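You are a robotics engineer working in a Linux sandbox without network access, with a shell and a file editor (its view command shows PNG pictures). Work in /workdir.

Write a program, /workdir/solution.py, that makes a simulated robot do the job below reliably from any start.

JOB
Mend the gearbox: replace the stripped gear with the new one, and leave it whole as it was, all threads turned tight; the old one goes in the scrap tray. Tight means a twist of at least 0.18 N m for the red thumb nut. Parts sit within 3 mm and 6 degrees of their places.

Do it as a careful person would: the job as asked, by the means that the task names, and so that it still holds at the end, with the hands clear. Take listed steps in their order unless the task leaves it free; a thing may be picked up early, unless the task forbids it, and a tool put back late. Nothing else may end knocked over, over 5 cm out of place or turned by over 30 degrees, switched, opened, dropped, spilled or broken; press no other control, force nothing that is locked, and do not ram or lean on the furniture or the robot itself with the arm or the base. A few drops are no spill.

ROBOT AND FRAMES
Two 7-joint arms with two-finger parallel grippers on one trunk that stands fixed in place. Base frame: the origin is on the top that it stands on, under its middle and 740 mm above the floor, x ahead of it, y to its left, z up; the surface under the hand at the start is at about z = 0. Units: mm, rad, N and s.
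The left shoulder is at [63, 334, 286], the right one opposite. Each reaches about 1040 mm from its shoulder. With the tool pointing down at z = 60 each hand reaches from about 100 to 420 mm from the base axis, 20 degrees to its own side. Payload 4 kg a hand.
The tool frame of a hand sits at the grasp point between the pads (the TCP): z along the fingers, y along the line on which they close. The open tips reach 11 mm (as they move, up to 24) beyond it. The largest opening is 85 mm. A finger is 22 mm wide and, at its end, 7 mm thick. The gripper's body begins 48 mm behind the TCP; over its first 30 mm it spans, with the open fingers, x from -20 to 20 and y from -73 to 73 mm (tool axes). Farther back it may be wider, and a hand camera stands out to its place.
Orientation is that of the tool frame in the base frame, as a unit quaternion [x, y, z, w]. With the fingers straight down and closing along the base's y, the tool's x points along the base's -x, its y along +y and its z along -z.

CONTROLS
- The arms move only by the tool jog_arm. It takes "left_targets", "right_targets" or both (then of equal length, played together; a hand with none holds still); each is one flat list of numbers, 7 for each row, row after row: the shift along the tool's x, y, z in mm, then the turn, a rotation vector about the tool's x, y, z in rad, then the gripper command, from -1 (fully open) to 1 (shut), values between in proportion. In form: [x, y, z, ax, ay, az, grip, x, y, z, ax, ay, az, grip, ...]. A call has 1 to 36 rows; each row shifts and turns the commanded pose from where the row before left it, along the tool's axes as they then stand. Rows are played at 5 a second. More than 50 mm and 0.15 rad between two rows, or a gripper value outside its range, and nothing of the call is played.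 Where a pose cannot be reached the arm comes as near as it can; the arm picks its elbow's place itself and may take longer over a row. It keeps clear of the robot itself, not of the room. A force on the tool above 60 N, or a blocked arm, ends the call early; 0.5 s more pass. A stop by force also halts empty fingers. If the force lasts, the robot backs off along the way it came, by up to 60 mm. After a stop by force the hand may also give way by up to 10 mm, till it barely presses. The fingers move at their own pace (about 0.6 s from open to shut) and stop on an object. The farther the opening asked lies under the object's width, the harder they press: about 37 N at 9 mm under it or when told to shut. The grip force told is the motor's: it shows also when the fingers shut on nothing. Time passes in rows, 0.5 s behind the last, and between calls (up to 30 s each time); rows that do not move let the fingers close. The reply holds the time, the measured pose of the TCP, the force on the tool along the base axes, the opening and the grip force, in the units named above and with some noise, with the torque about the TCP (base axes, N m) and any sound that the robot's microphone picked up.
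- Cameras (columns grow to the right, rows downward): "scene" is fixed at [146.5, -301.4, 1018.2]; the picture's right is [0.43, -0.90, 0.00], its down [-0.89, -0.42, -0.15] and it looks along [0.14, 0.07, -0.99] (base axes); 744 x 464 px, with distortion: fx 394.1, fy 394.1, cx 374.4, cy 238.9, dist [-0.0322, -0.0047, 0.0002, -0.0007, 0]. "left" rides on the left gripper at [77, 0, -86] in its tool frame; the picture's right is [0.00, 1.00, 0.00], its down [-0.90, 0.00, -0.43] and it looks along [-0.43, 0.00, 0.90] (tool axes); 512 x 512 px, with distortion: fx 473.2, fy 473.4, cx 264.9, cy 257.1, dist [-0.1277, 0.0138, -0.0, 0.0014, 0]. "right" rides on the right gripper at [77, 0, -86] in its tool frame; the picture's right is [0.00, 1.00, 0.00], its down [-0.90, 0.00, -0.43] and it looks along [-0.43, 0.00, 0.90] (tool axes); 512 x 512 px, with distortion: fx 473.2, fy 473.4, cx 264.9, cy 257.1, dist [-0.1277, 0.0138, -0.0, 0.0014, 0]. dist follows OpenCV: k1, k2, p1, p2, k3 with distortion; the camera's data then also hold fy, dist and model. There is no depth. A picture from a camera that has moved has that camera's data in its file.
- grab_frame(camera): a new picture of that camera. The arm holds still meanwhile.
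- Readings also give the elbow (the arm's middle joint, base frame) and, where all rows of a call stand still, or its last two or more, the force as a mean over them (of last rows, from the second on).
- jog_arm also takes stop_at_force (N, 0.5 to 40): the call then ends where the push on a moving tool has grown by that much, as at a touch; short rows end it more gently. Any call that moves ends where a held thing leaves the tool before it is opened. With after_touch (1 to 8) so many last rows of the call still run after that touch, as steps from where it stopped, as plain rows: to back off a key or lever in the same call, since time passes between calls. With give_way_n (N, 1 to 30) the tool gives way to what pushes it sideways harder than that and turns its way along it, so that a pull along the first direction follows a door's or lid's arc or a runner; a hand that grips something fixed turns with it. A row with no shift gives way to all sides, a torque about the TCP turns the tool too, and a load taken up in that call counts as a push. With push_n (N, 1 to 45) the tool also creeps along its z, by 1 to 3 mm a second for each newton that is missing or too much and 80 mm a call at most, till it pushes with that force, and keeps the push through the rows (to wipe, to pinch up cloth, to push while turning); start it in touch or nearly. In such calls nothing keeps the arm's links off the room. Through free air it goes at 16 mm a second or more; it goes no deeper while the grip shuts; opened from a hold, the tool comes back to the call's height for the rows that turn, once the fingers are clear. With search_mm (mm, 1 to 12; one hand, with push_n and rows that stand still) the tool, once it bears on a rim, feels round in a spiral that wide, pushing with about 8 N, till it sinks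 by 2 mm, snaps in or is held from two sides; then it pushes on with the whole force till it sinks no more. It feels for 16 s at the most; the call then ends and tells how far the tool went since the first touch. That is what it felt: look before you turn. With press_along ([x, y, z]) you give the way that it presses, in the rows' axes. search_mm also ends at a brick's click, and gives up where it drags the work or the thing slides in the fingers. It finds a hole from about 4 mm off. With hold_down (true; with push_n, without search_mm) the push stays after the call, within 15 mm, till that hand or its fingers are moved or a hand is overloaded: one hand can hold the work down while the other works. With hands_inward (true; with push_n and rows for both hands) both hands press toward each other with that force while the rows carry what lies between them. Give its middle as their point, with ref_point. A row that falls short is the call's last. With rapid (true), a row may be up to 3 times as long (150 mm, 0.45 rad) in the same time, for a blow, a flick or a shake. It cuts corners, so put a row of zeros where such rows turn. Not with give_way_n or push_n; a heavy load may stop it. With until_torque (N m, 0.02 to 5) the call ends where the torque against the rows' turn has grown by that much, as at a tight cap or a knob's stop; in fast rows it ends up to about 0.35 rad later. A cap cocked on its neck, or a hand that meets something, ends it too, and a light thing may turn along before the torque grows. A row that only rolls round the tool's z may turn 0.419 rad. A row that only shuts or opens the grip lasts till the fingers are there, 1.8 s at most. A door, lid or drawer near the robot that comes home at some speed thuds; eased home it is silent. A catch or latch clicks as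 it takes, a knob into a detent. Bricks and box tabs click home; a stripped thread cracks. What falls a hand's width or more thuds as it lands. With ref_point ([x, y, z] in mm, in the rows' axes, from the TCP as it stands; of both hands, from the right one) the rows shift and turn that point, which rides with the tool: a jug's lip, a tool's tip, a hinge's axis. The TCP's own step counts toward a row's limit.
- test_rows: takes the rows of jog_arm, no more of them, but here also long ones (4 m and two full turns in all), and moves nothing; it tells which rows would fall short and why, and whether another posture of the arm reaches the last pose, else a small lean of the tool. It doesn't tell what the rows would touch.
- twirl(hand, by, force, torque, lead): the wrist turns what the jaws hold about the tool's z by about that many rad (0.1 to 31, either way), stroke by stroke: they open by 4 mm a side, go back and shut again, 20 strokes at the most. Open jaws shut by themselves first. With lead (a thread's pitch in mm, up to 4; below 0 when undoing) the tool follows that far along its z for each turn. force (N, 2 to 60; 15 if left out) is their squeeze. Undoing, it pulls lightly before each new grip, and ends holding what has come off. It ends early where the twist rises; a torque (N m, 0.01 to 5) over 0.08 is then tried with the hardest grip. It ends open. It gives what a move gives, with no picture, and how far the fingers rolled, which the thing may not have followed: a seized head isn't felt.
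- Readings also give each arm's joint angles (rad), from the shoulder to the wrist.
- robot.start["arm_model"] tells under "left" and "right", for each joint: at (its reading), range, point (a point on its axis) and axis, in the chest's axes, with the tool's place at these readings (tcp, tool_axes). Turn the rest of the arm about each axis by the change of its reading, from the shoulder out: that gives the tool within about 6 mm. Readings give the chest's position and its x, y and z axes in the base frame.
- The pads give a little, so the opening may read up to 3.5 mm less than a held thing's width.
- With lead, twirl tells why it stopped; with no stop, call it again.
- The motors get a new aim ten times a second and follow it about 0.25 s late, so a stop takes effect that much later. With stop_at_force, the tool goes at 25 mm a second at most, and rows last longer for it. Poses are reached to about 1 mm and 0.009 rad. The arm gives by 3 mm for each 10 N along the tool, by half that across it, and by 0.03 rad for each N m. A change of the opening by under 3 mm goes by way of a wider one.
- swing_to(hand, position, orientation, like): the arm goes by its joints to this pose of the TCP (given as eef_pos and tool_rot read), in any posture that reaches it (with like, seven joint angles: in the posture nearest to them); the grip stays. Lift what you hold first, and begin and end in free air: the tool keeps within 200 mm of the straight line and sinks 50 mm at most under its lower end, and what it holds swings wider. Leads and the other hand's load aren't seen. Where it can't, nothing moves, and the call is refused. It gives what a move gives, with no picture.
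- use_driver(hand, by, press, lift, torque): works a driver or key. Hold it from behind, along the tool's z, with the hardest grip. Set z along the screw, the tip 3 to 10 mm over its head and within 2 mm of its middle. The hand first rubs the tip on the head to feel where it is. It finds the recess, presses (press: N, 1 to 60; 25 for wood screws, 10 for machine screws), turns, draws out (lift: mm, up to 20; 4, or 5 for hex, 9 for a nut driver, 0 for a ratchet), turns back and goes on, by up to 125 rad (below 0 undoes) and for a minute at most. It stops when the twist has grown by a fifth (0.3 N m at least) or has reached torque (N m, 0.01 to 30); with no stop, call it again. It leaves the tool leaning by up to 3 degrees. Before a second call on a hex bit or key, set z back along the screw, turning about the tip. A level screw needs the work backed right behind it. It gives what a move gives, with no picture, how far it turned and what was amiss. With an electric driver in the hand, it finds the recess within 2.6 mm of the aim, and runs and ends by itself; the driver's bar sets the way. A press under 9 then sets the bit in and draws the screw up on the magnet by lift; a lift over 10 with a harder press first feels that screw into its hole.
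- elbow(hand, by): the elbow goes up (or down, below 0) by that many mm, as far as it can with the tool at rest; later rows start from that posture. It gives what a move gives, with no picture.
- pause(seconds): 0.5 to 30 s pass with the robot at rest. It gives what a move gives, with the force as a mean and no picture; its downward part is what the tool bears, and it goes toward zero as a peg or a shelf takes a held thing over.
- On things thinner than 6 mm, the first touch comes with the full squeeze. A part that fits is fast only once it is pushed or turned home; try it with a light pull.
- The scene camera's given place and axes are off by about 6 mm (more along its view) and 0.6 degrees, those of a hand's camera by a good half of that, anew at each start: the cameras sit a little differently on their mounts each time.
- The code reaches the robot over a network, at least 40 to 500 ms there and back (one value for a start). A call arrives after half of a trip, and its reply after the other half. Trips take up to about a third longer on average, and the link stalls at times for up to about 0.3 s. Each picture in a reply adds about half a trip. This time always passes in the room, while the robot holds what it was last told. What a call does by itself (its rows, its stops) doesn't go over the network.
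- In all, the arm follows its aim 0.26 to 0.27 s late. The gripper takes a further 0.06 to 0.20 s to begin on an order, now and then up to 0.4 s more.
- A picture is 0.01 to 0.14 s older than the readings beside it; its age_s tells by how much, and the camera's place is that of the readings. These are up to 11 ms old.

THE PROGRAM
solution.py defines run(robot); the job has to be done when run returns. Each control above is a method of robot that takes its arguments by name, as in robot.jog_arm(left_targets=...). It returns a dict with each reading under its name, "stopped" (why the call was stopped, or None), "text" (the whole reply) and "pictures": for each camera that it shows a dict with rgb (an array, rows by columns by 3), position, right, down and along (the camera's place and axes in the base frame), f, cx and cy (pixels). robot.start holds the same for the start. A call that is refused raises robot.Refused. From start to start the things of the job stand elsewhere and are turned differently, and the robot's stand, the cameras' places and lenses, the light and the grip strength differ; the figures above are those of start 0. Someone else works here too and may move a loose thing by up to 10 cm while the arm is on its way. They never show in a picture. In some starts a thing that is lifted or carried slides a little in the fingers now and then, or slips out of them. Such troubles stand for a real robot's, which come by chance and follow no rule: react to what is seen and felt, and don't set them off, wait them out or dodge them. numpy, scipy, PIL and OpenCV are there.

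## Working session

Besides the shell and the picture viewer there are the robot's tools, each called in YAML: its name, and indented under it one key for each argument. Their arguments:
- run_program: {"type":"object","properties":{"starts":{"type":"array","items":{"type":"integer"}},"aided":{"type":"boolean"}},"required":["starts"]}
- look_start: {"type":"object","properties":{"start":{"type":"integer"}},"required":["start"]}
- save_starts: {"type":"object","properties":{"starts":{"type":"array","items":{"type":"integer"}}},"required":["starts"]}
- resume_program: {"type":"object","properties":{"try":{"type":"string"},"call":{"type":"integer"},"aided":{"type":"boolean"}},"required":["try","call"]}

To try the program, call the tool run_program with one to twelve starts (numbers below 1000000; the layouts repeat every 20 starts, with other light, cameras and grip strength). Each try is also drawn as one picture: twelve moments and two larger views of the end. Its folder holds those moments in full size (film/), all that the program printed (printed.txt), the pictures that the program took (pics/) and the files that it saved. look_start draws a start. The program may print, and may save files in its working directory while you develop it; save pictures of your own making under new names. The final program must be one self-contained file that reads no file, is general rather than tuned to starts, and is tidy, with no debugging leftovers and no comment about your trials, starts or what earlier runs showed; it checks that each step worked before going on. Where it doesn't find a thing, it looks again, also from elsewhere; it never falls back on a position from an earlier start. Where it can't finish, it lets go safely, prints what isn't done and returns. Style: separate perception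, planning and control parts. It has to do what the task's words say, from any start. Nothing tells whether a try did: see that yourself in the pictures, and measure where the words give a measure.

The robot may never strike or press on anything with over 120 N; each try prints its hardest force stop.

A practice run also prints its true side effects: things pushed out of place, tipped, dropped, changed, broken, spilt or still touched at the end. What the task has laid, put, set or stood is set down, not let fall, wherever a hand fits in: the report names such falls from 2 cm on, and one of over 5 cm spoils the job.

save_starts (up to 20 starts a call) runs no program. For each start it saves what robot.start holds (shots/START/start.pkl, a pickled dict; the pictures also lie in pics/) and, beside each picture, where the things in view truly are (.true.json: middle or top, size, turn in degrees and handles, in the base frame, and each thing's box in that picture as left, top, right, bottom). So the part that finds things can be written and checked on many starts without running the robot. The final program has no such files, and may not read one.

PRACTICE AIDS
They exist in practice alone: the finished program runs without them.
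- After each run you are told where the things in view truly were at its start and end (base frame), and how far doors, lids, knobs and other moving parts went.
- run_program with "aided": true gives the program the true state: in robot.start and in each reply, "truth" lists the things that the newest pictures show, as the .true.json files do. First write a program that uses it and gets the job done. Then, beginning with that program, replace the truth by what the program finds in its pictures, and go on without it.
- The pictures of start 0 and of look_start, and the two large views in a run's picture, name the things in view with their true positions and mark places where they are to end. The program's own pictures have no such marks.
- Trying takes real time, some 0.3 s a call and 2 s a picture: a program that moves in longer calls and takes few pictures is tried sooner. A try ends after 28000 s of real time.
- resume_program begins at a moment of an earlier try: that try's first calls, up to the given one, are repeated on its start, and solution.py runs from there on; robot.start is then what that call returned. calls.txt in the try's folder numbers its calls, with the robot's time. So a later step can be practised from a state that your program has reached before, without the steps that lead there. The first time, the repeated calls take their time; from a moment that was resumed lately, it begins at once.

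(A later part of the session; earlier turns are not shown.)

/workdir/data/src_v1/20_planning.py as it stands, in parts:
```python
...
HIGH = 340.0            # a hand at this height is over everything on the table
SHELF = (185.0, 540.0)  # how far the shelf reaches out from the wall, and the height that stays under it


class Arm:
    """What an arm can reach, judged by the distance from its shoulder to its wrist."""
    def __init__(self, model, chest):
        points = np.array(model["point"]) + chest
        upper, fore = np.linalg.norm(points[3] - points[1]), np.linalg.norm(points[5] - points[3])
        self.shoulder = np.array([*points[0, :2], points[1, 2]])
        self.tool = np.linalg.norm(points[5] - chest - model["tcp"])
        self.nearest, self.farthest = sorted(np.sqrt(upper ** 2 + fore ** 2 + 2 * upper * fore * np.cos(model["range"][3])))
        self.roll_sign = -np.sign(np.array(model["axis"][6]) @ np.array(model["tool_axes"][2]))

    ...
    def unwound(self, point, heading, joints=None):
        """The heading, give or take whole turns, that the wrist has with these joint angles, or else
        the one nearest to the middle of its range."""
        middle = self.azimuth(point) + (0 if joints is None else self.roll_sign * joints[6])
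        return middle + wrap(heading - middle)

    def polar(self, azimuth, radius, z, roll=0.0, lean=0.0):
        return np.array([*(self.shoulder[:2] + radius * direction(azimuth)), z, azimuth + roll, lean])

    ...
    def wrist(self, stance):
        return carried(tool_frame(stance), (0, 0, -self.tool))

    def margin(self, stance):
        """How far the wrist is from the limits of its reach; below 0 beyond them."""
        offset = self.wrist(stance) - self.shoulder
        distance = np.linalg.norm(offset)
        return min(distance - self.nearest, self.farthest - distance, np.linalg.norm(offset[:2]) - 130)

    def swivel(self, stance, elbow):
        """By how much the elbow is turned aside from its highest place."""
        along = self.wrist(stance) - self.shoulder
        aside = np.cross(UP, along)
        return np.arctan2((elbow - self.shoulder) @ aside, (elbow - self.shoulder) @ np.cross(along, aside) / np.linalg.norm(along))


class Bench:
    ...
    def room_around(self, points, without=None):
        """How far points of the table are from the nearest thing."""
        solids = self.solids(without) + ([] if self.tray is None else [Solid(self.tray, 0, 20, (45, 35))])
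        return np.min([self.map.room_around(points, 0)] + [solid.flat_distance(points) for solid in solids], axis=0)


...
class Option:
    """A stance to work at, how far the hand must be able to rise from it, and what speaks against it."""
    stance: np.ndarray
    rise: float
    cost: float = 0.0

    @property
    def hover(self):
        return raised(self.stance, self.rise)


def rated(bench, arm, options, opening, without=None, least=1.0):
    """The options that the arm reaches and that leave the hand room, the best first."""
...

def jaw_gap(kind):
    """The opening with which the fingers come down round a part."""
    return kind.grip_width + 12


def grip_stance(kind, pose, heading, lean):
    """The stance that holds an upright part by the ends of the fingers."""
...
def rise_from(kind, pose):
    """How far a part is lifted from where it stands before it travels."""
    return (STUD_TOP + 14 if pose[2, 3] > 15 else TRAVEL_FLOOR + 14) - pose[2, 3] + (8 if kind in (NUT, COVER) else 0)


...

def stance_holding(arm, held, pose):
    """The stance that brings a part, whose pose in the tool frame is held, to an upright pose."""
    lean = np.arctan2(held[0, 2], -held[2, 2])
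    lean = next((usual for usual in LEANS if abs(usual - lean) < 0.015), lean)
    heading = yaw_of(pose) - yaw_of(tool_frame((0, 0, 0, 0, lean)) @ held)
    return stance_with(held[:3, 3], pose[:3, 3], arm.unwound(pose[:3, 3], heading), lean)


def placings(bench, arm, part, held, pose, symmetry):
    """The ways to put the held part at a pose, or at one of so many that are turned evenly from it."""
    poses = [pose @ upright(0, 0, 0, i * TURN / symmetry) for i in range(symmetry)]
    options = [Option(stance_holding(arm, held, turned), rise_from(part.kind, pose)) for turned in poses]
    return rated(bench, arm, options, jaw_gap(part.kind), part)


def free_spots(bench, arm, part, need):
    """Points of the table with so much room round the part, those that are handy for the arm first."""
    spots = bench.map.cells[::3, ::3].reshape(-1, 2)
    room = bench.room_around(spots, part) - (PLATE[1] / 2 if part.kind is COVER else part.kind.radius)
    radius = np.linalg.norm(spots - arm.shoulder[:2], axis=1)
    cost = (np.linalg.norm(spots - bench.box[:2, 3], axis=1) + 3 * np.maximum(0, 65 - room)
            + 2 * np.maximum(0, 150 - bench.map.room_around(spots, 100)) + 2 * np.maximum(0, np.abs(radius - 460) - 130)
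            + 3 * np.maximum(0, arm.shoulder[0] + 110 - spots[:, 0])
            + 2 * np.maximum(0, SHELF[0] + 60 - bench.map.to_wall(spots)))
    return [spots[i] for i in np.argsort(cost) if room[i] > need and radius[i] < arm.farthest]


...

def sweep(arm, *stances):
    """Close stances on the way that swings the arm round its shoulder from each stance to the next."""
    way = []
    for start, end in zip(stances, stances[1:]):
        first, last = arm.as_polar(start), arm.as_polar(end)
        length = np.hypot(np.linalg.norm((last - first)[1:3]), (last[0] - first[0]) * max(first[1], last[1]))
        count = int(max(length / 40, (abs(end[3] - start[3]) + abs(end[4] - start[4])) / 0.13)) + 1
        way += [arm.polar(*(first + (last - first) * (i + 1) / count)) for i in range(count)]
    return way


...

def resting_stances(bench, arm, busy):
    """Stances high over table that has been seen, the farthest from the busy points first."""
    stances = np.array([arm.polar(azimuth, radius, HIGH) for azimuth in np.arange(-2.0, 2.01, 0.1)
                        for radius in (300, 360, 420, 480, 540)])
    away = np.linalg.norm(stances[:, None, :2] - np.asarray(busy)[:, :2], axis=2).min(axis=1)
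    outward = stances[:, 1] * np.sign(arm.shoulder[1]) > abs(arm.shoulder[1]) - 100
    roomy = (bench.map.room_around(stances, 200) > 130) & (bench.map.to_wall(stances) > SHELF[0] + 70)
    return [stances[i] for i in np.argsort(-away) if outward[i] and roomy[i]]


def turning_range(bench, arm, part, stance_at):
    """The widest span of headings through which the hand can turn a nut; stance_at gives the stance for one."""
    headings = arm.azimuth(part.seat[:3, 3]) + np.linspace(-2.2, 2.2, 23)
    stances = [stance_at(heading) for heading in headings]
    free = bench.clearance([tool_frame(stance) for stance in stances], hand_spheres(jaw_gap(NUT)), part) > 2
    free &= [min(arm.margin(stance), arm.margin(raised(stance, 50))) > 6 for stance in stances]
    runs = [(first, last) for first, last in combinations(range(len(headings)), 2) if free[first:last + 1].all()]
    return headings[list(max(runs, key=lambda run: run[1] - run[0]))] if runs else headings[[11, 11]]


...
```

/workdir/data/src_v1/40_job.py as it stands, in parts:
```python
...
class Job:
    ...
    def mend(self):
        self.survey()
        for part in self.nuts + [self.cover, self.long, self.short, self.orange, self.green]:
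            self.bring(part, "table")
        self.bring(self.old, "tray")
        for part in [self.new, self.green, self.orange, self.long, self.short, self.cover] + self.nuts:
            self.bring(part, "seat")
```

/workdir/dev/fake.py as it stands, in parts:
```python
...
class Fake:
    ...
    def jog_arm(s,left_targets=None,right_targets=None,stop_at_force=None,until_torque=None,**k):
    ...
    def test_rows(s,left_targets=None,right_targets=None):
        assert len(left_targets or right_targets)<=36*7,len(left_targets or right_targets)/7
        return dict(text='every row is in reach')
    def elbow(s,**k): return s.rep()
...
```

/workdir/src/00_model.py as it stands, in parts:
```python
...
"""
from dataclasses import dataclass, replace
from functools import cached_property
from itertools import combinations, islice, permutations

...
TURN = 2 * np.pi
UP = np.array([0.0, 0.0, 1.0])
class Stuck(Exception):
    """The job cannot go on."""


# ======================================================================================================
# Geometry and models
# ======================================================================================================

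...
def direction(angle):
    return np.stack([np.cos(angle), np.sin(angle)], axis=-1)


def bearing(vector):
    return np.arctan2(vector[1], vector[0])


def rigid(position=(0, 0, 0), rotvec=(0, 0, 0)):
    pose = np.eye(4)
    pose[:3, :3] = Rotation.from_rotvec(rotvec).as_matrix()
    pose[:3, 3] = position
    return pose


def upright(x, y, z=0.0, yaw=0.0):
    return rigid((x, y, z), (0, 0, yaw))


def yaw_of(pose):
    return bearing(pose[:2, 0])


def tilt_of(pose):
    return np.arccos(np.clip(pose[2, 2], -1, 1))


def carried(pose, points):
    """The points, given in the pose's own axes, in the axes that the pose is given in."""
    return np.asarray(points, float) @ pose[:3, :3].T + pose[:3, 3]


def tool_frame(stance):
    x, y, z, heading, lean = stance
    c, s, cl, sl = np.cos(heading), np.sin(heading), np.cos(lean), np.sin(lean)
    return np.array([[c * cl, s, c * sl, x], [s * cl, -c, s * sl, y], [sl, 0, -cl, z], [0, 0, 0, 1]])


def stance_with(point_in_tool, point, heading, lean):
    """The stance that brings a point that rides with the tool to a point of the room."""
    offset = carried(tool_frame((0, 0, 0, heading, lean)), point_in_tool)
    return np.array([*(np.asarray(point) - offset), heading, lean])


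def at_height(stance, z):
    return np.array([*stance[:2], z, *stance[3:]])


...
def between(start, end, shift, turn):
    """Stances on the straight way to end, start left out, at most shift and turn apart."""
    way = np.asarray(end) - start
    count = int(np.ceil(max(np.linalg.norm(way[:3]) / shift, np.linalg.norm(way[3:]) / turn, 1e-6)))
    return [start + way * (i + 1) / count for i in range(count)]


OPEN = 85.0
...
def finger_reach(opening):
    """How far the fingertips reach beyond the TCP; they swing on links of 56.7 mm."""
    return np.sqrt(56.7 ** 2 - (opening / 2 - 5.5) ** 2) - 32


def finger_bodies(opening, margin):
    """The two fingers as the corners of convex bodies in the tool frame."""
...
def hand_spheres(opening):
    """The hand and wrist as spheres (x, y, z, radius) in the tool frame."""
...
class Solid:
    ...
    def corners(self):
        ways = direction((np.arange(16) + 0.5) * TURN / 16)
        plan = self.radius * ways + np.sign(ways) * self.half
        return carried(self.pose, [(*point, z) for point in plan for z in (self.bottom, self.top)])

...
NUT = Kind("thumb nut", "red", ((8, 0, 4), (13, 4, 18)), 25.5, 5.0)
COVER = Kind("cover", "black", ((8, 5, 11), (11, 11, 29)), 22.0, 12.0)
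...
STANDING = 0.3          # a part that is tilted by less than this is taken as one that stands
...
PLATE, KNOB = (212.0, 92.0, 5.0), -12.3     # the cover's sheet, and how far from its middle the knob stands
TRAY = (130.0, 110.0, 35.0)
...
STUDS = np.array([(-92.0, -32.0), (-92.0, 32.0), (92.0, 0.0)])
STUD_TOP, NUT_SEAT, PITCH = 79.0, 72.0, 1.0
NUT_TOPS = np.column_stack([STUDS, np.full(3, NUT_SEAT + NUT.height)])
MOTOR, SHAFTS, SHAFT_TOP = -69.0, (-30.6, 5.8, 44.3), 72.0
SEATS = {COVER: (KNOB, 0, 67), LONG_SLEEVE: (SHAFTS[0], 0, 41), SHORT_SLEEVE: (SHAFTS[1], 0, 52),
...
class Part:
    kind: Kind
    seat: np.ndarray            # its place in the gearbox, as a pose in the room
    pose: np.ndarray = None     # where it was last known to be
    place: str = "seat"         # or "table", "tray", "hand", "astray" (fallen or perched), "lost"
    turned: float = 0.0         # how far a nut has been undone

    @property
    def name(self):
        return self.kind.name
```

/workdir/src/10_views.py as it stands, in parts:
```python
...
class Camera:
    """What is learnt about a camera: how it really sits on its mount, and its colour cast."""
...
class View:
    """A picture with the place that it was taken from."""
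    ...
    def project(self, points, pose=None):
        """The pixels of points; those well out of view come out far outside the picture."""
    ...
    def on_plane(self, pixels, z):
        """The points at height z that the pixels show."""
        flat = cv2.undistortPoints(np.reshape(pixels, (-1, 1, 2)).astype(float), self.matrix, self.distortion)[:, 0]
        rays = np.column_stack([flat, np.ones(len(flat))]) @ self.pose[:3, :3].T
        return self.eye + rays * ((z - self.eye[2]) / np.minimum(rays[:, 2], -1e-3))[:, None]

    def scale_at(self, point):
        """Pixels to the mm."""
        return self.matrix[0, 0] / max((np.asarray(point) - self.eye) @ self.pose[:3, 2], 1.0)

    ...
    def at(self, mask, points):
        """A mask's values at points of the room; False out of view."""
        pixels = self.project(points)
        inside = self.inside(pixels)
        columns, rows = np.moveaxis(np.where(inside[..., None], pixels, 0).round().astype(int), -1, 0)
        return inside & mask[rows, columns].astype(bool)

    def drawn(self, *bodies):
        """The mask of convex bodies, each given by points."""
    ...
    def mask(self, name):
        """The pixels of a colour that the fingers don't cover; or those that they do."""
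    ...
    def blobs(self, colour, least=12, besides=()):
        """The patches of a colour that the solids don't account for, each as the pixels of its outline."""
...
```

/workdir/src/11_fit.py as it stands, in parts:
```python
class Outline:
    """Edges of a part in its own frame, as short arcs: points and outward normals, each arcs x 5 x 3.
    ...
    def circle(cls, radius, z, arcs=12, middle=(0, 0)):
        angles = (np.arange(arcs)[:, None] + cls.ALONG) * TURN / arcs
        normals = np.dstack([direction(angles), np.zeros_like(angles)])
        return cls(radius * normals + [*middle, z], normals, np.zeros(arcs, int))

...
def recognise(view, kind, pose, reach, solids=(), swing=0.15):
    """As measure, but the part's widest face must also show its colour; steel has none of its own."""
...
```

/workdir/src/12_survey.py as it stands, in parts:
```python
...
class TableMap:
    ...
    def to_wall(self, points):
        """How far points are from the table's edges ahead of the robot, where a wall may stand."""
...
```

```bash
cd /workdir; cat > src/13_search.py <<'EOF'


def patches(view, kind, solids):
    """The patches that have a part's colour and size and that the solids don't account for.
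    Gives each as its pixels, with the point where the part's middle would be if it lay on the table."""
    alike = [solid for solid in solids if solid.colour == kind.colour]
    for outline in view.blobs(kind.colour, besides=alike):
        middle, radius = cv2.minEnclosingCircle(view.on_plane(outline, kind.height / 2)[:, :2].astype(np.float32))
        if 0.5 * kind.radius < radius < 1.5 * kind.reach + 3:
            yield outline, np.array([*middle, kind.height / 2])


def sightings(view, kind, solids):
    """Points where the view may show a part of this kind, among bare table and known things."""
    known = view.mask("table") | view.drawn(*(solid.corners() for solid in solids))
    round_about = Outline.circle(kind.reach + 8, 0).points
    return [point for _, point in patches(view, kind, solids) if view.at(known, point + round_about).mean() > 0.6]


def agreed(views, kind, pose, reach, solids, swing=0.15):
    """The most poses of a standing part, one from each view, that agree; none unless two do."""
    poses = [recognise(view, kind, pose, reach, solids, swing) for view in views]
    poses = [pose for pose in poses if pose is not None]
    limit = 1.5 if all(view.camera.calibrated for view in views) else 12
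    groups = [[other for other in poses if np.linalg.norm((other - pose)[:3, 3]) < limit] for pose in poses]
    return max((group for group in groups if len(group) > 1), key=len, default=[])


def find_on_axis(views, part, solids):
    """The pose of a part that stands, at any height, on its own shaft or studs; or None."""
    heights = np.arange(part.seat[2, 3], STUD_TOP + 4 if part.kind in (NUT, COVER) else SHAFT_TOP + 2, 1.5)
    groups = [agreed(views, part.kind, upright(*part.seat[:2, 3], z, yaw_of(part.seat)), 2, solids) for z in heights]
    groups = [group for group in groups if group]
    if not groups:
        return None
    return min(groups, key=lambda group: np.std(group, axis=0)[:2, 3].sum() - len(group))[0]


def fit_silhouettes(views, kind, point, solids):
    """The pose, in any attitude, of a part near the point, from the convex hulls of its patches; or None."""
    ways, rims = direction(np.arange(24) * TURN / 24).T, kind.rims(24) - kind.height / 2 * UP
    seen = []
    for view in views:
        near = [(np.linalg.norm(middle - point), outline) for outline, middle in patches(view, kind, solids)]
        distance, outline = min(near, key=lambda item: item[0], default=(np.inf, None))
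        if distance < 45 + kind.reach:
            seen.append((view, (outline @ ways).max(axis=0) + 0.5))
    if len(seen) < 2:
        return None

    def pose_at(values, attitude):
        return rigid(values[:3]) @ attitude @ rigid(rotvec=(*values[3:] / 20, 0))

    def errors(values, attitude):
        points = carried(pose_at(values, attitude), rims)
        spare = np.concatenate([((view.project(points) @ ways).max(axis=0) - hull) / view.scale_at(values[:3])
                                for view, hull in seen])
        lowest = points[:, 2].min()
        return np.append(spare * np.where(spare > 0, 0.7, 1), [3 * min(lowest, 0), 4 * np.tanh(lowest / 2)])

    attitudes = [rigid(), rigid(rotvec=(np.pi, 0, 0))]
    attitudes += [upright(0, 0, 0, yaw) @ rigid(rotvec=(0, np.pi / 2, 0)) for yaw in np.arange(6) * TURN / 6]
    fits = [(least_squares(errors, [*point, 0, 0], loss="soft_l1", f_scale=0.5, max_nfev=30, args=(start,)), start)
            for start in attitudes[:1 if kind is COVER else None]]
    fit, attitude = min(fits, key=lambda item: item[0].cost)
    pose = pose_at(fit.x, attitude)
    if kind.reversible and tilt_of(pose) > np.pi / 2:
        pose = pose @ rigid(rotvec=(np.pi, 0, 0))
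    return pose @ upright(0, 0, -kind.height / 2) if np.median(np.abs(fit.fun)) < 1.0 else None


def locate(views, kind, point, solids):
    """The pose of a part near the point, however it lies; or None if the views show none."""
    rough = fit_silhouettes(views, kind, point, solids)
    if rough is not None and kind is NUT and tilt_of(rough) > np.pi / 3:
        return rough
    middle = point if rough is None else kind.middle(rough)
    poses = agreed(views, kind, upright(*middle[:2]), 14 if rough is None else 8, solids, swing=np.pi)
    if poses:
        return upright(*np.mean(poses, axis=0)[:2, 3], 0, yaw_of(poses[0]))
    if rough is not None and (kind is COVER or tilt_of(rough) < STANDING):
        return upright(*middle[:2], max(middle[2] - kind.height / 2, 0))
    return rough


def shows_tray(view, tray):
    """Whether the view bears out that the tray still stands at this pose."""
    edge = np.array([point for t in np.linspace(-1, 1, 9) for point in ((t, -1), (t, 1), (-1, t), (1, t))])
    half = np.array(TRAY[:2]) / 2
    inner, outer = (carried(tray, np.column_stack([edge * (half + grown), np.full(len(edge), z)]))
                    for grown, z in ((-10, TRAY[2]), (28, TRAY[2])))
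    amiss = view.at(view.mask("table"), inner).sum() + view.at(view.mask("yellow"), outer).sum()
    return amiss < 3 and view.at(view.mask("yellow"), inner).sum() > 3
EOF
python3 - <<'EOF'
p='/workdir/src/20_planning.py'; s=open(p).read()

s=s.replace('''SHELF = (185.0, 540.0)  # how far the shelf reaches out from the wall, and the height that stays under it
''','''SHELF = (185.0, 540.0)  # how far the shelf reaches out from the wall, and the height that stays under it
STEEPEST = (-0.9, 1.05)     # the leans between which a fallen part can be turned over
JAW_PLAY = 12.0         # the fingers come down round a part with so much to spare
''')
s=s.replace('''        upper, fore = np.linalg.norm(points[3] - points[1]), np.linalg.norm(points[5] - points[3])
        self.shoulder = np.array([*points[0, :2], points[1, 2]])
        self.tool = np.linalg.norm(points[5] - chest - model["tcp"])
        self.nearest, self.farthest = sorted(np.sqrt(upper ** 2 + fore ** 2 + 2 * upper * fore * np.cos(model["range"][3])))
''','''        self.upper, self.fore = np.linalg.norm(points[[3, 5]] - points[[1, 3]], axis=1)
        self.shoulder = np.array([*points[0, :2], points[1, 2]])
        self.tool = np.linalg.norm(points[5] - chest - model["tcp"])
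        self.nearest, self.farthest = sorted(np.abs(self.upper + self.fore * np.exp(1j * np.array(model["range"][3]))))
        self.most_bend = model["range"][5][1]
''')
s=s.replace('''        """How far the wrist is from the limits of its reach; below 0 beyond them."""
        offset = self.wrist(stance) - self.shoulder
        distance = np.linalg.norm(offset)
        return min(distance - self.nearest, self.farthest - distance, np.linalg.norm(offset[:2]) - 130)
''','''        """How far the wrist is from the limits of its reach and of its bend; below 0 beyond them."""
        offset = self.wrist(stance) - self.shoulder
        distance, outward = np.linalg.norm(offset), np.hypot(*offset[:2])
        at_wrist = np.arccos(min((distance ** 2 + self.fore ** 2 - self.upper ** 2) / (2 * distance * self.fore), 1))
        slope, lean = np.arctan2(offset[2], outward) - at_wrist, stance[4]
        bend = np.arccos(np.cos(slope) * np.sin(lean) * np.cos(stance[3] - bearing(offset)) - np.sin(slope) * np.cos(lean))
        return min(distance - self.nearest, self.farthest - distance, outward - 130, 200 * (self.most_bend - bend))
''')
s=s.replace('''    cost: float = 0.0

    @property
    def hover''','''    cost: float = 0.0
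    turn_to: float = None       # the lean at which a fallen part is to be set down

    @property
    def hover''')
s=s.replace('''def jaw_gap(kind):
    """The opening with which the fingers come down round a part."""
    return kind.grip_width + 12


''','')
s=s.replace('jaw_gap(kind)','kind.grip_width + JAW_PLAY').replace('jaw_gap(part.kind)','part.kind.grip_width + JAW_PLAY').replace('jaw_gap(NUT)','NUT.grip_width + JAW_PLAY')

i=s.index('def stance_holding('); 
s=s[:i]+'''def lowest_at(lean, points):
    """The height, from the TCP, of the lowest of points that ride with a hand at this lean."""
    return carried(tool_frame((0, 0, 0, 0, lean)), points)[:, 2].min()


def righting(kind, lean, tilt):
    """The lean at which to set down a fallen part, held at this lean and tilted by so much towards the
    heading, and a cost: upright if that can be reached, else on its side, else only in a better place."""
    best = np.clip(lean + tilt, *STEEPEST)
    left = abs(lean + tilt - best)
    if left < (1.2 if kind.teeth else STANDING):
        return best, 8 * left
    if abs(tilt) > 1.9 and left < np.pi / 2:
        return lean + tilt - np.copysign(np.pi / 2, tilt), 12
    return lean, 24


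def side_grips(bench, arm, part):
    """The ways to hold a fallen part by its widest tier so that leaning the hand turns it towards upright."""
    kind, pose = part.kind, part.pose
    radius, bottom, top = max(kind.tiers)
    middle, fingers = carried(pose, (0, 0, (bottom + top) / 2)), np.vstack(finger_bodies(2 * radius, 0))
    headings = bearing(pose[:2, 2]) + np.arange(0, TURN, TURN / 12 if tilt_of(pose) > np.pi - STANDING else np.pi)
    options = []
    for heading, lean in product(headings, np.arange(STEEPEST[0], STEEPEST[1] + 0.01, 0.15)):
        tilt = np.arctan2(pose[:2, 2] @ direction(heading), pose[2, 2])
        tilts = [tilt, tilt - np.copysign(np.pi if kind.reversible else TURN, tilt)]
        turn_to, cost = min((righting(kind, lean, tilt) for tilt in tilts), key=lambda way: way[1])
        ways = []
        for across, depth in product((-6, 0, 6), (4, 7, 10)):
            stance = stance_with((across, 0, finger_reach(2 * radius) - depth), middle, arm.unwound(middle, heading), lean)
            body = carried(np.linalg.inv(tool_frame(stance)) @ pose, kind.rims(12))
            drop = max(lowest_at(turn_to, body) - lowest_at(turn_to, fingers), 0)
            if stance[2] + lowest_at(lean, fingers) > 1.5 and drop < 12:
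                ways.append(Option(stance, 75, cost + drop / 2 + abs(across) / 6 + abs(depth - 7) / 6, turn_to))
        options += sorted(ways, key=lambda option: option.cost)[:1]
    return rated(bench, arm, options, 2 * radius + JAW_PLAY, part)


'''+s[i:]

i=s.index('def free_spots('); j=s.index('def sweep(')
s=s[:i]+'''def settings(bench, arm, hold, lean, spot):
    """The ways to bring a held part down on a spot (x, y, z) with the hand at this lean."""
    kind = hold.part.kind
    lowest = lowest_at(lean, np.vstack([carried(hold.pose, kind.rims(12)), *finger_bodies(hold.width, 0)]))
    options = []
    for roll in np.arange(-5, 6) * 0.5:
        stance = stance_with(kind.middle(hold.pose), spot, arm.azimuth(spot) + roll, lean)
        top_outward = (tool_frame(stance) @ hold.pose)[:2, 2] @ direction(arm.azimuth(spot))
        options.append(Option(at_height(stance, spot[2] - lowest), rise_from(kind, rigid(spot)), 4 * max(top_outward, 0)))
    return rated(bench, arm, options, hold.width + JAW_PLAY, hold.part)


def free_spots(bench, arms, part, need):
    """Points of the table with so much room round the part, those that are handy for the arms first."""
    spots = bench.map.cells[::3, ::3].reshape(-1, 2)
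    room = bench.room_around(spots, part) - (PLATE[1] / 2 if part.kind is COVER else part.kind.radius)
    cost = (np.linalg.norm(spots - bench.box[:2, 3], axis=1) + 3 * np.maximum(0, 65 - room)
            + 2 * np.maximum(0, 150 - bench.map.room_around(spots, 100))
            + 3 * np.maximum(0, arms[0].shoulder[0] + 110 - spots[:, 0])
            + 2 * np.maximum(0, SHELF[0] + 60 - bench.map.to_wall(spots)))
    usable = room > need
    for arm in arms:
        radius = np.linalg.norm(spots - arm.shoulder[:2], axis=1)
        cost += 2 * np.maximum(0, np.abs(radius - 460) - 130) + 6 * np.maximum(0, np.abs(radius - 460) - 200)
        usable &= radius < arm.farthest
    return [np.append(spots[i], 0) for i in np.argsort(cost) if usable[i]]


def parkings(bench, arms, hold, lean, accept=None):
    """Ways for the first of the arms to set a held part down on free table, at one spot after another."""
    rim = carried(hold.pose, hold.part.kind.spheres()[:, :3])
    for need in (45, 22):
        for spot in free_spots(bench, arms, hold.part, need)[:200]:
            options = settings(bench, arms[0], hold, lean, spot)
            if options and hold.part.kind is COVER:
                rims = np.array([carried(tool_frame(option.stance), rim) for option in options])
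                options = [option for option, gaps in zip(options, bench.room_around(rims, hold.part)) if gaps.min() > need]
            if options and (accept is None or accept(rigid(spot))):
                yield from options[:2]


'''+s[j:]

i=s.index('def resting_stances('); j=s.index('def turning_range(')
s=s[:i]+'''def lookouts(bench, arm):
    """Points spread over the table that the arm can look at from high up."""
    points = np.array([arm.polar(azimuth, radius, 0)[:3] for radius, step in ((300, 0.8), (540, -0.45), (780, 0.32))
                       for azimuth in np.arange(-1.9, 1.91, abs(step))[::int(np.sign(step))]])
    bare = bench.map.cells[bench.map.height == 0]
    return [point for point in points if (np.linalg.norm(bare - point[:2], axis=1) < 100).any()]


def resting_stances(bench, arm, present, other, busy):
    """Stances high up that keep an arm away from the other as that works at the busy points, the best first."""
    stances = np.array([arm.polar(azimuth, radius, HIGH) for azimuth in np.arange(-20, 21) * 0.1
                        for radius in (300, 380, 460)])
    stances = stances[bench.map.to_wall(stances) > SHELF[0] + 70]
    shares = np.linspace(0, 1, 6)[:, None, None]
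    own, others = (who.shoulder[:2] + shares * (np.asarray(ends)[:, :2] - who.shoulder[:2])
                   for who, ends in ((arm, stances), (other, busy)))
    gaps = np.linalg.norm(own[:, :, None] - others.reshape(-1, 2), axis=-1).min(axis=2)
    cost = np.maximum(0, 420 - gaps).sum(axis=0) + 0.2 * np.linalg.norm(stances[:, :3] - present[:3], axis=1)
    return stances[np.argsort(cost)]


'''+s[j:]
open(p,'w').write(s)

p='/workdir/src/00_model.py'; s=open(p).read()
s=s.replace('import combinations, islice, permutations','import combinations, islice, permutations, product')
s=s.replace('from dataclasses import dataclass, replace','from dataclasses import dataclass, field, replace')
s=s.replace('''    """The job cannot go on."""
''','''    """The job cannot go on."""


class Retry(Exception):
    """A step went wrong in a way that looking again and starting it anew may mend."""
''')
s=s.replace('''STUD_TOP, NUT_SEAT, PITCH = 79.0, 72.0, 1.0
''','''STUD_TOP, NUT_SEAT, PITCH = 79.0, 72.0, 1.0
THREAD = 35.0           # the angle from a nut's seat to where it leaves the thread
''')
s=s.replace('''    turned: float = 0.0         # how far a nut has been undone

    @property
    def name(self):
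        return self.kind.name
''','''    turned: float = 0.0         # how far a nut has been undone
    setbacks: int = 0           # in moving it to its present goal
    not_at: list = field(default_factory=list)      # points where it seemed to be, but the fingers found nothing

    @property
    def name(self):
        return self.kind.name

    @property
    def on_axis(self):
        """Whether it is on its own shaft or studs, seated or not."""
        off = self.pose[:3, 3] - self.seat[:3, 3]
        return np.hypot(*off[:2]) < 4 and off[2] > -4 and tilt_of(self.pose) < STANDING


@dataclass
class Hold:
    part: Part
    pose: np.ndarray            # of the part, in the tool frame
    width: float
    lean: float                 # with which it was picked up
    seen: bool = False          # whether the camera has confirmed the pose
''')
open(p,'w').write(s)
EOF
cat > src/30_control.py <<'EOF'


# ======================================================================================================
# Control
# ======================================================================================================

class Hand:
    """One arm: keeps track of the pose it was told, and plays stances as rows."""

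    ROWS_PER_CALL = 36
    SHIFT, TURN_STEP, ROLL_STEP = 45.0, 0.14, 0.41

    def __init__(self, robot, side):
        self.robot, self.side = robot, side
        self.arm = Arm(robot.start["arm_model"][side], robot.start["chest position"])
        self.camera = Camera()
        self.pose = self.moment = self.width = self.joints = self.elbow = None      # as last read
        self.aim = self.stance = None                                               # as last told
        self.opening = OPEN
        self.hold = self.stopped = None
        self._read(robot.start)
        self._take_up(0.0)

    def _read(self, reply):
        def reading(name):
            return np.array(reply[f"{self.side}_{name}"], float)

        self.pose = rigid(reading("eef_pos"), Rotation.from_quat(reading("tool_rot")).as_rotvec())
        self.moment, self.width = reading("moment"), float(reading("gripper_width"))
        self.joints, self.elbow = reading("joint angles"), reading("elbow")

    def _take_up(self, lean):
        """Goes on from the measured pose, after the arm has ended elsewhere than it was told."""
        self.aim = self.pose.copy()
        measured = np.arctan2(self.pose[2, 0], -self.pose[2, 2])
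        heading = self.arm.unwound(self.pose[:2, 3], bearing(self.pose[:2, 1]) + TURN / 4, self.joints)
        self.stance = np.array([*self.pose[:3, 3], heading, lean if abs(measured - lean) < 0.02 else measured])

    @staticmethod
    def _rows(aim, steps, long_rows=False):
        """The rows for steps (stance, opening), rounded as the robot rounds them, and the aim after each."""
        rows, aims = [], []
        for stance, opening in steps:
            step = np.linalg.inv(aim) @ tool_frame(stance)
            shift = step[:3, 3].round(1)
            turn = Rotation.from_matrix(step[:3, :3]).as_rotvec().round(3)
            if abs(turn[2]) > 0.145 and not long_rows:
                turn[:2] = shift[:2] = 0
            aim = aim @ rigid(shift, turn)
            rows += [*shift.tolist(), *turn.tolist(), round(1 - 2 * float(opening) / OPEN, 3)]
            aims.append(aim)
        return rows, aims

    def _miss(self, aim):
        """How far the hand is from an aim, where 1 is more than its give and play can account for."""
        off = np.linalg.inv(aim) @ self.pose
        return np.hypot(np.linalg.norm(off[:3, 3]) / 7, Rotation.from_matrix(off[:3, :3]).magnitude() / 0.06)

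    def _play_call(self, steps, options):
        before = self.aim
        rows, aims = self._rows(before, steps)
        try:
            reply = self.robot.jog_arm(**{f"{self.side}_targets": rows}, **options)
        except self.robot.Refused as refusal:
            raise Retry(f"a move of the {self.side} arm was refused: {refusal}") from refusal
        self._read(reply)
        self.stopped = reply["stopped"]
        last = int(np.argmin([self._miss(aim) for aim in aims])) if self.stopped else len(steps) - 1
        self.aim, self.stance, self.opening = aims[last], np.array(steps[last][0]), steps[last][1]
        if self.stopped and "row's line" in self.stopped:
            way = aims[-1][:3, 3] - before[:3, 3]
            shift = way * (way @ (self.pose[:3, 3] - self.aim[:3, 3])) / max(way @ way, 1e-9)
            self.aim, self.stance = rigid(shift) @ self.aim, self.stance + [*shift, 0, 0]
            return False
        if self.stopped or self._miss(self.aim) > 1 or "push_n" in options:
            self._take_up(self.stance[4])
            return False
        return True

    def play(self, steps, **options):
        """Plays steps (stance, opening). Tells whether all were played, with no stop and none falling short."""
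        if np.abs(self.aim[:3] - tool_frame(self.stance)[:3]).max(axis=0) @ (50, 50, 50, 1) > 0.3:
            steps = [(self.stance, self.opening)] + steps
        played = all(self._play_call(steps[first:first + self.ROWS_PER_CALL], options)
                     for first in range(0, len(steps), self.ROWS_PER_CALL))
        if self.hold and self.opening == 0 and not self.holding:
            raise Retry(f"the {self.hold.part.name} is not in the fingers")
        return played

    def steps(self, path, opening=None, shift=SHIFT, start=None):
        start, stances = self.stance if start is None else start, []
        for end in path:
            on_the_spot = start[4] == end[4] == 0 and np.allclose(start[:3], end[:3], rtol=0, atol=(0.01, 0.01, 1))
            stances += between(start, end, shift, self.ROLL_STEP if on_the_spot else self.TURN_STEP)
            start = end
        return [(stance, self.opening if opening is None else opening) for stance in stances]

    def move(self, *path, shift=SHIFT, **options):
        return self.play(self.steps(path, shift=shift), **options)

    def travel(self, route, opening=None):
        """Follows a route, with a short rest before and after its level part so that no corner is cut."""
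        up = self.steps(route[:1])
        return self.play(up + self.steps([*route[:-1], route[-2], route[-1]], opening, start=route[0]))

    def feel_to(self, stance, force, step=4.0):
        """Goes to the stance unless the hand meets something first; tells whether it got there."""
        return self.move(stance, shift=step, stop_at_force=force)

    def press(self, path, force, **options):
        """Follows the stances while it pushes down with this force."""
        self.move(*path, push_n=force, press_along=(-self.aim[2, :3]).round(3).tolist(), **options)

    def settle(self):
        self._read(self.robot.pause(seconds=0.5))

    def align(self, stance):
        """Goes to a stance in free air and takes out what the arm misses it by."""
        if not self.move(stance):
            raise Retry(f"the {self.side} hand did not get in line: {self.stopped}")
        for _ in range(3):
            self.settle()
            miss = (self.pose - tool_frame(stance))[:3]
            if np.linalg.norm(miss[:2] @ (0, 0, 25, 1)) < 0.4 and np.abs(miss[:, :3]).max() < 0.006 and abs(miss[2, 3]) < 1:
                break
            self.aim = rigid(-0.2 * miss[:, 3]) @ self.pose
            self.play([])

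    def set_opening(self, opening):
        self.play([(self.stance, opening)])

    def twist(self):
        """The torque about the vertical that the hand holds against, as a mean of two readings."""
        first = self.moment[2]
        self.settle()
        return (first + self.moment[2]) / 2

    def can_follow(self, path):
        """Asks the robot whether the arm can follow the stances from where it is."""
        thinned = path[:1] + path[1:-3:len(path) // 20 + 2] + path[1:][-3:]
        stances = [stance for start, end in zip([self.stance] + thinned, thinned) for stance in between(start, end, 1000, 0.9)]
        rows, _ = self._rows(self.aim, [(stance, self.opening) for stance in stances], long_rows=True)
        try:
            return "every row is in reach" in self.robot.test_rows(**{f"{self.side}_targets": rows})["text"]
        except self.robot.Refused:
            return False

    def lift_elbow(self):
        """Brings the elbow back up when rolling the hand has turned it aside."""
        if abs(self.arm.swivel(self.stance, self.elbow)) > 0.4:
            try:
                self._read(self.robot.elbow(hand=self.side, by=300))
            except self.robot.Refused:
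                return
            self._take_up(self.stance[4])

    def look(self):
        self.settle()
        reply = self.robot.grab_frame(camera=self.side)
        self._read(reply)
        return View(reply["pictures"][self.side], self.camera, self.pose, self.width)

    def spheres(self, opening=None):
        """The hand and its load."""
        if self.hold is None:
            return hand_spheres(self.opening if opening is None else opening)
        load = self.hold.part.kind.spheres()
        return np.vstack([hand_spheres(self.hold.width), np.column_stack([carried(self.hold.pose, load[:, :3]), load[:, 3]])])

    @property
    def load_pose(self):
        return self.pose @ self.hold.pose

    @property
    def holding(self):
        return self.hold is not None and self.opening == 0 and self.width > 0.85 * self.hold.width - 2
EOF
```

```text
(no output)
```

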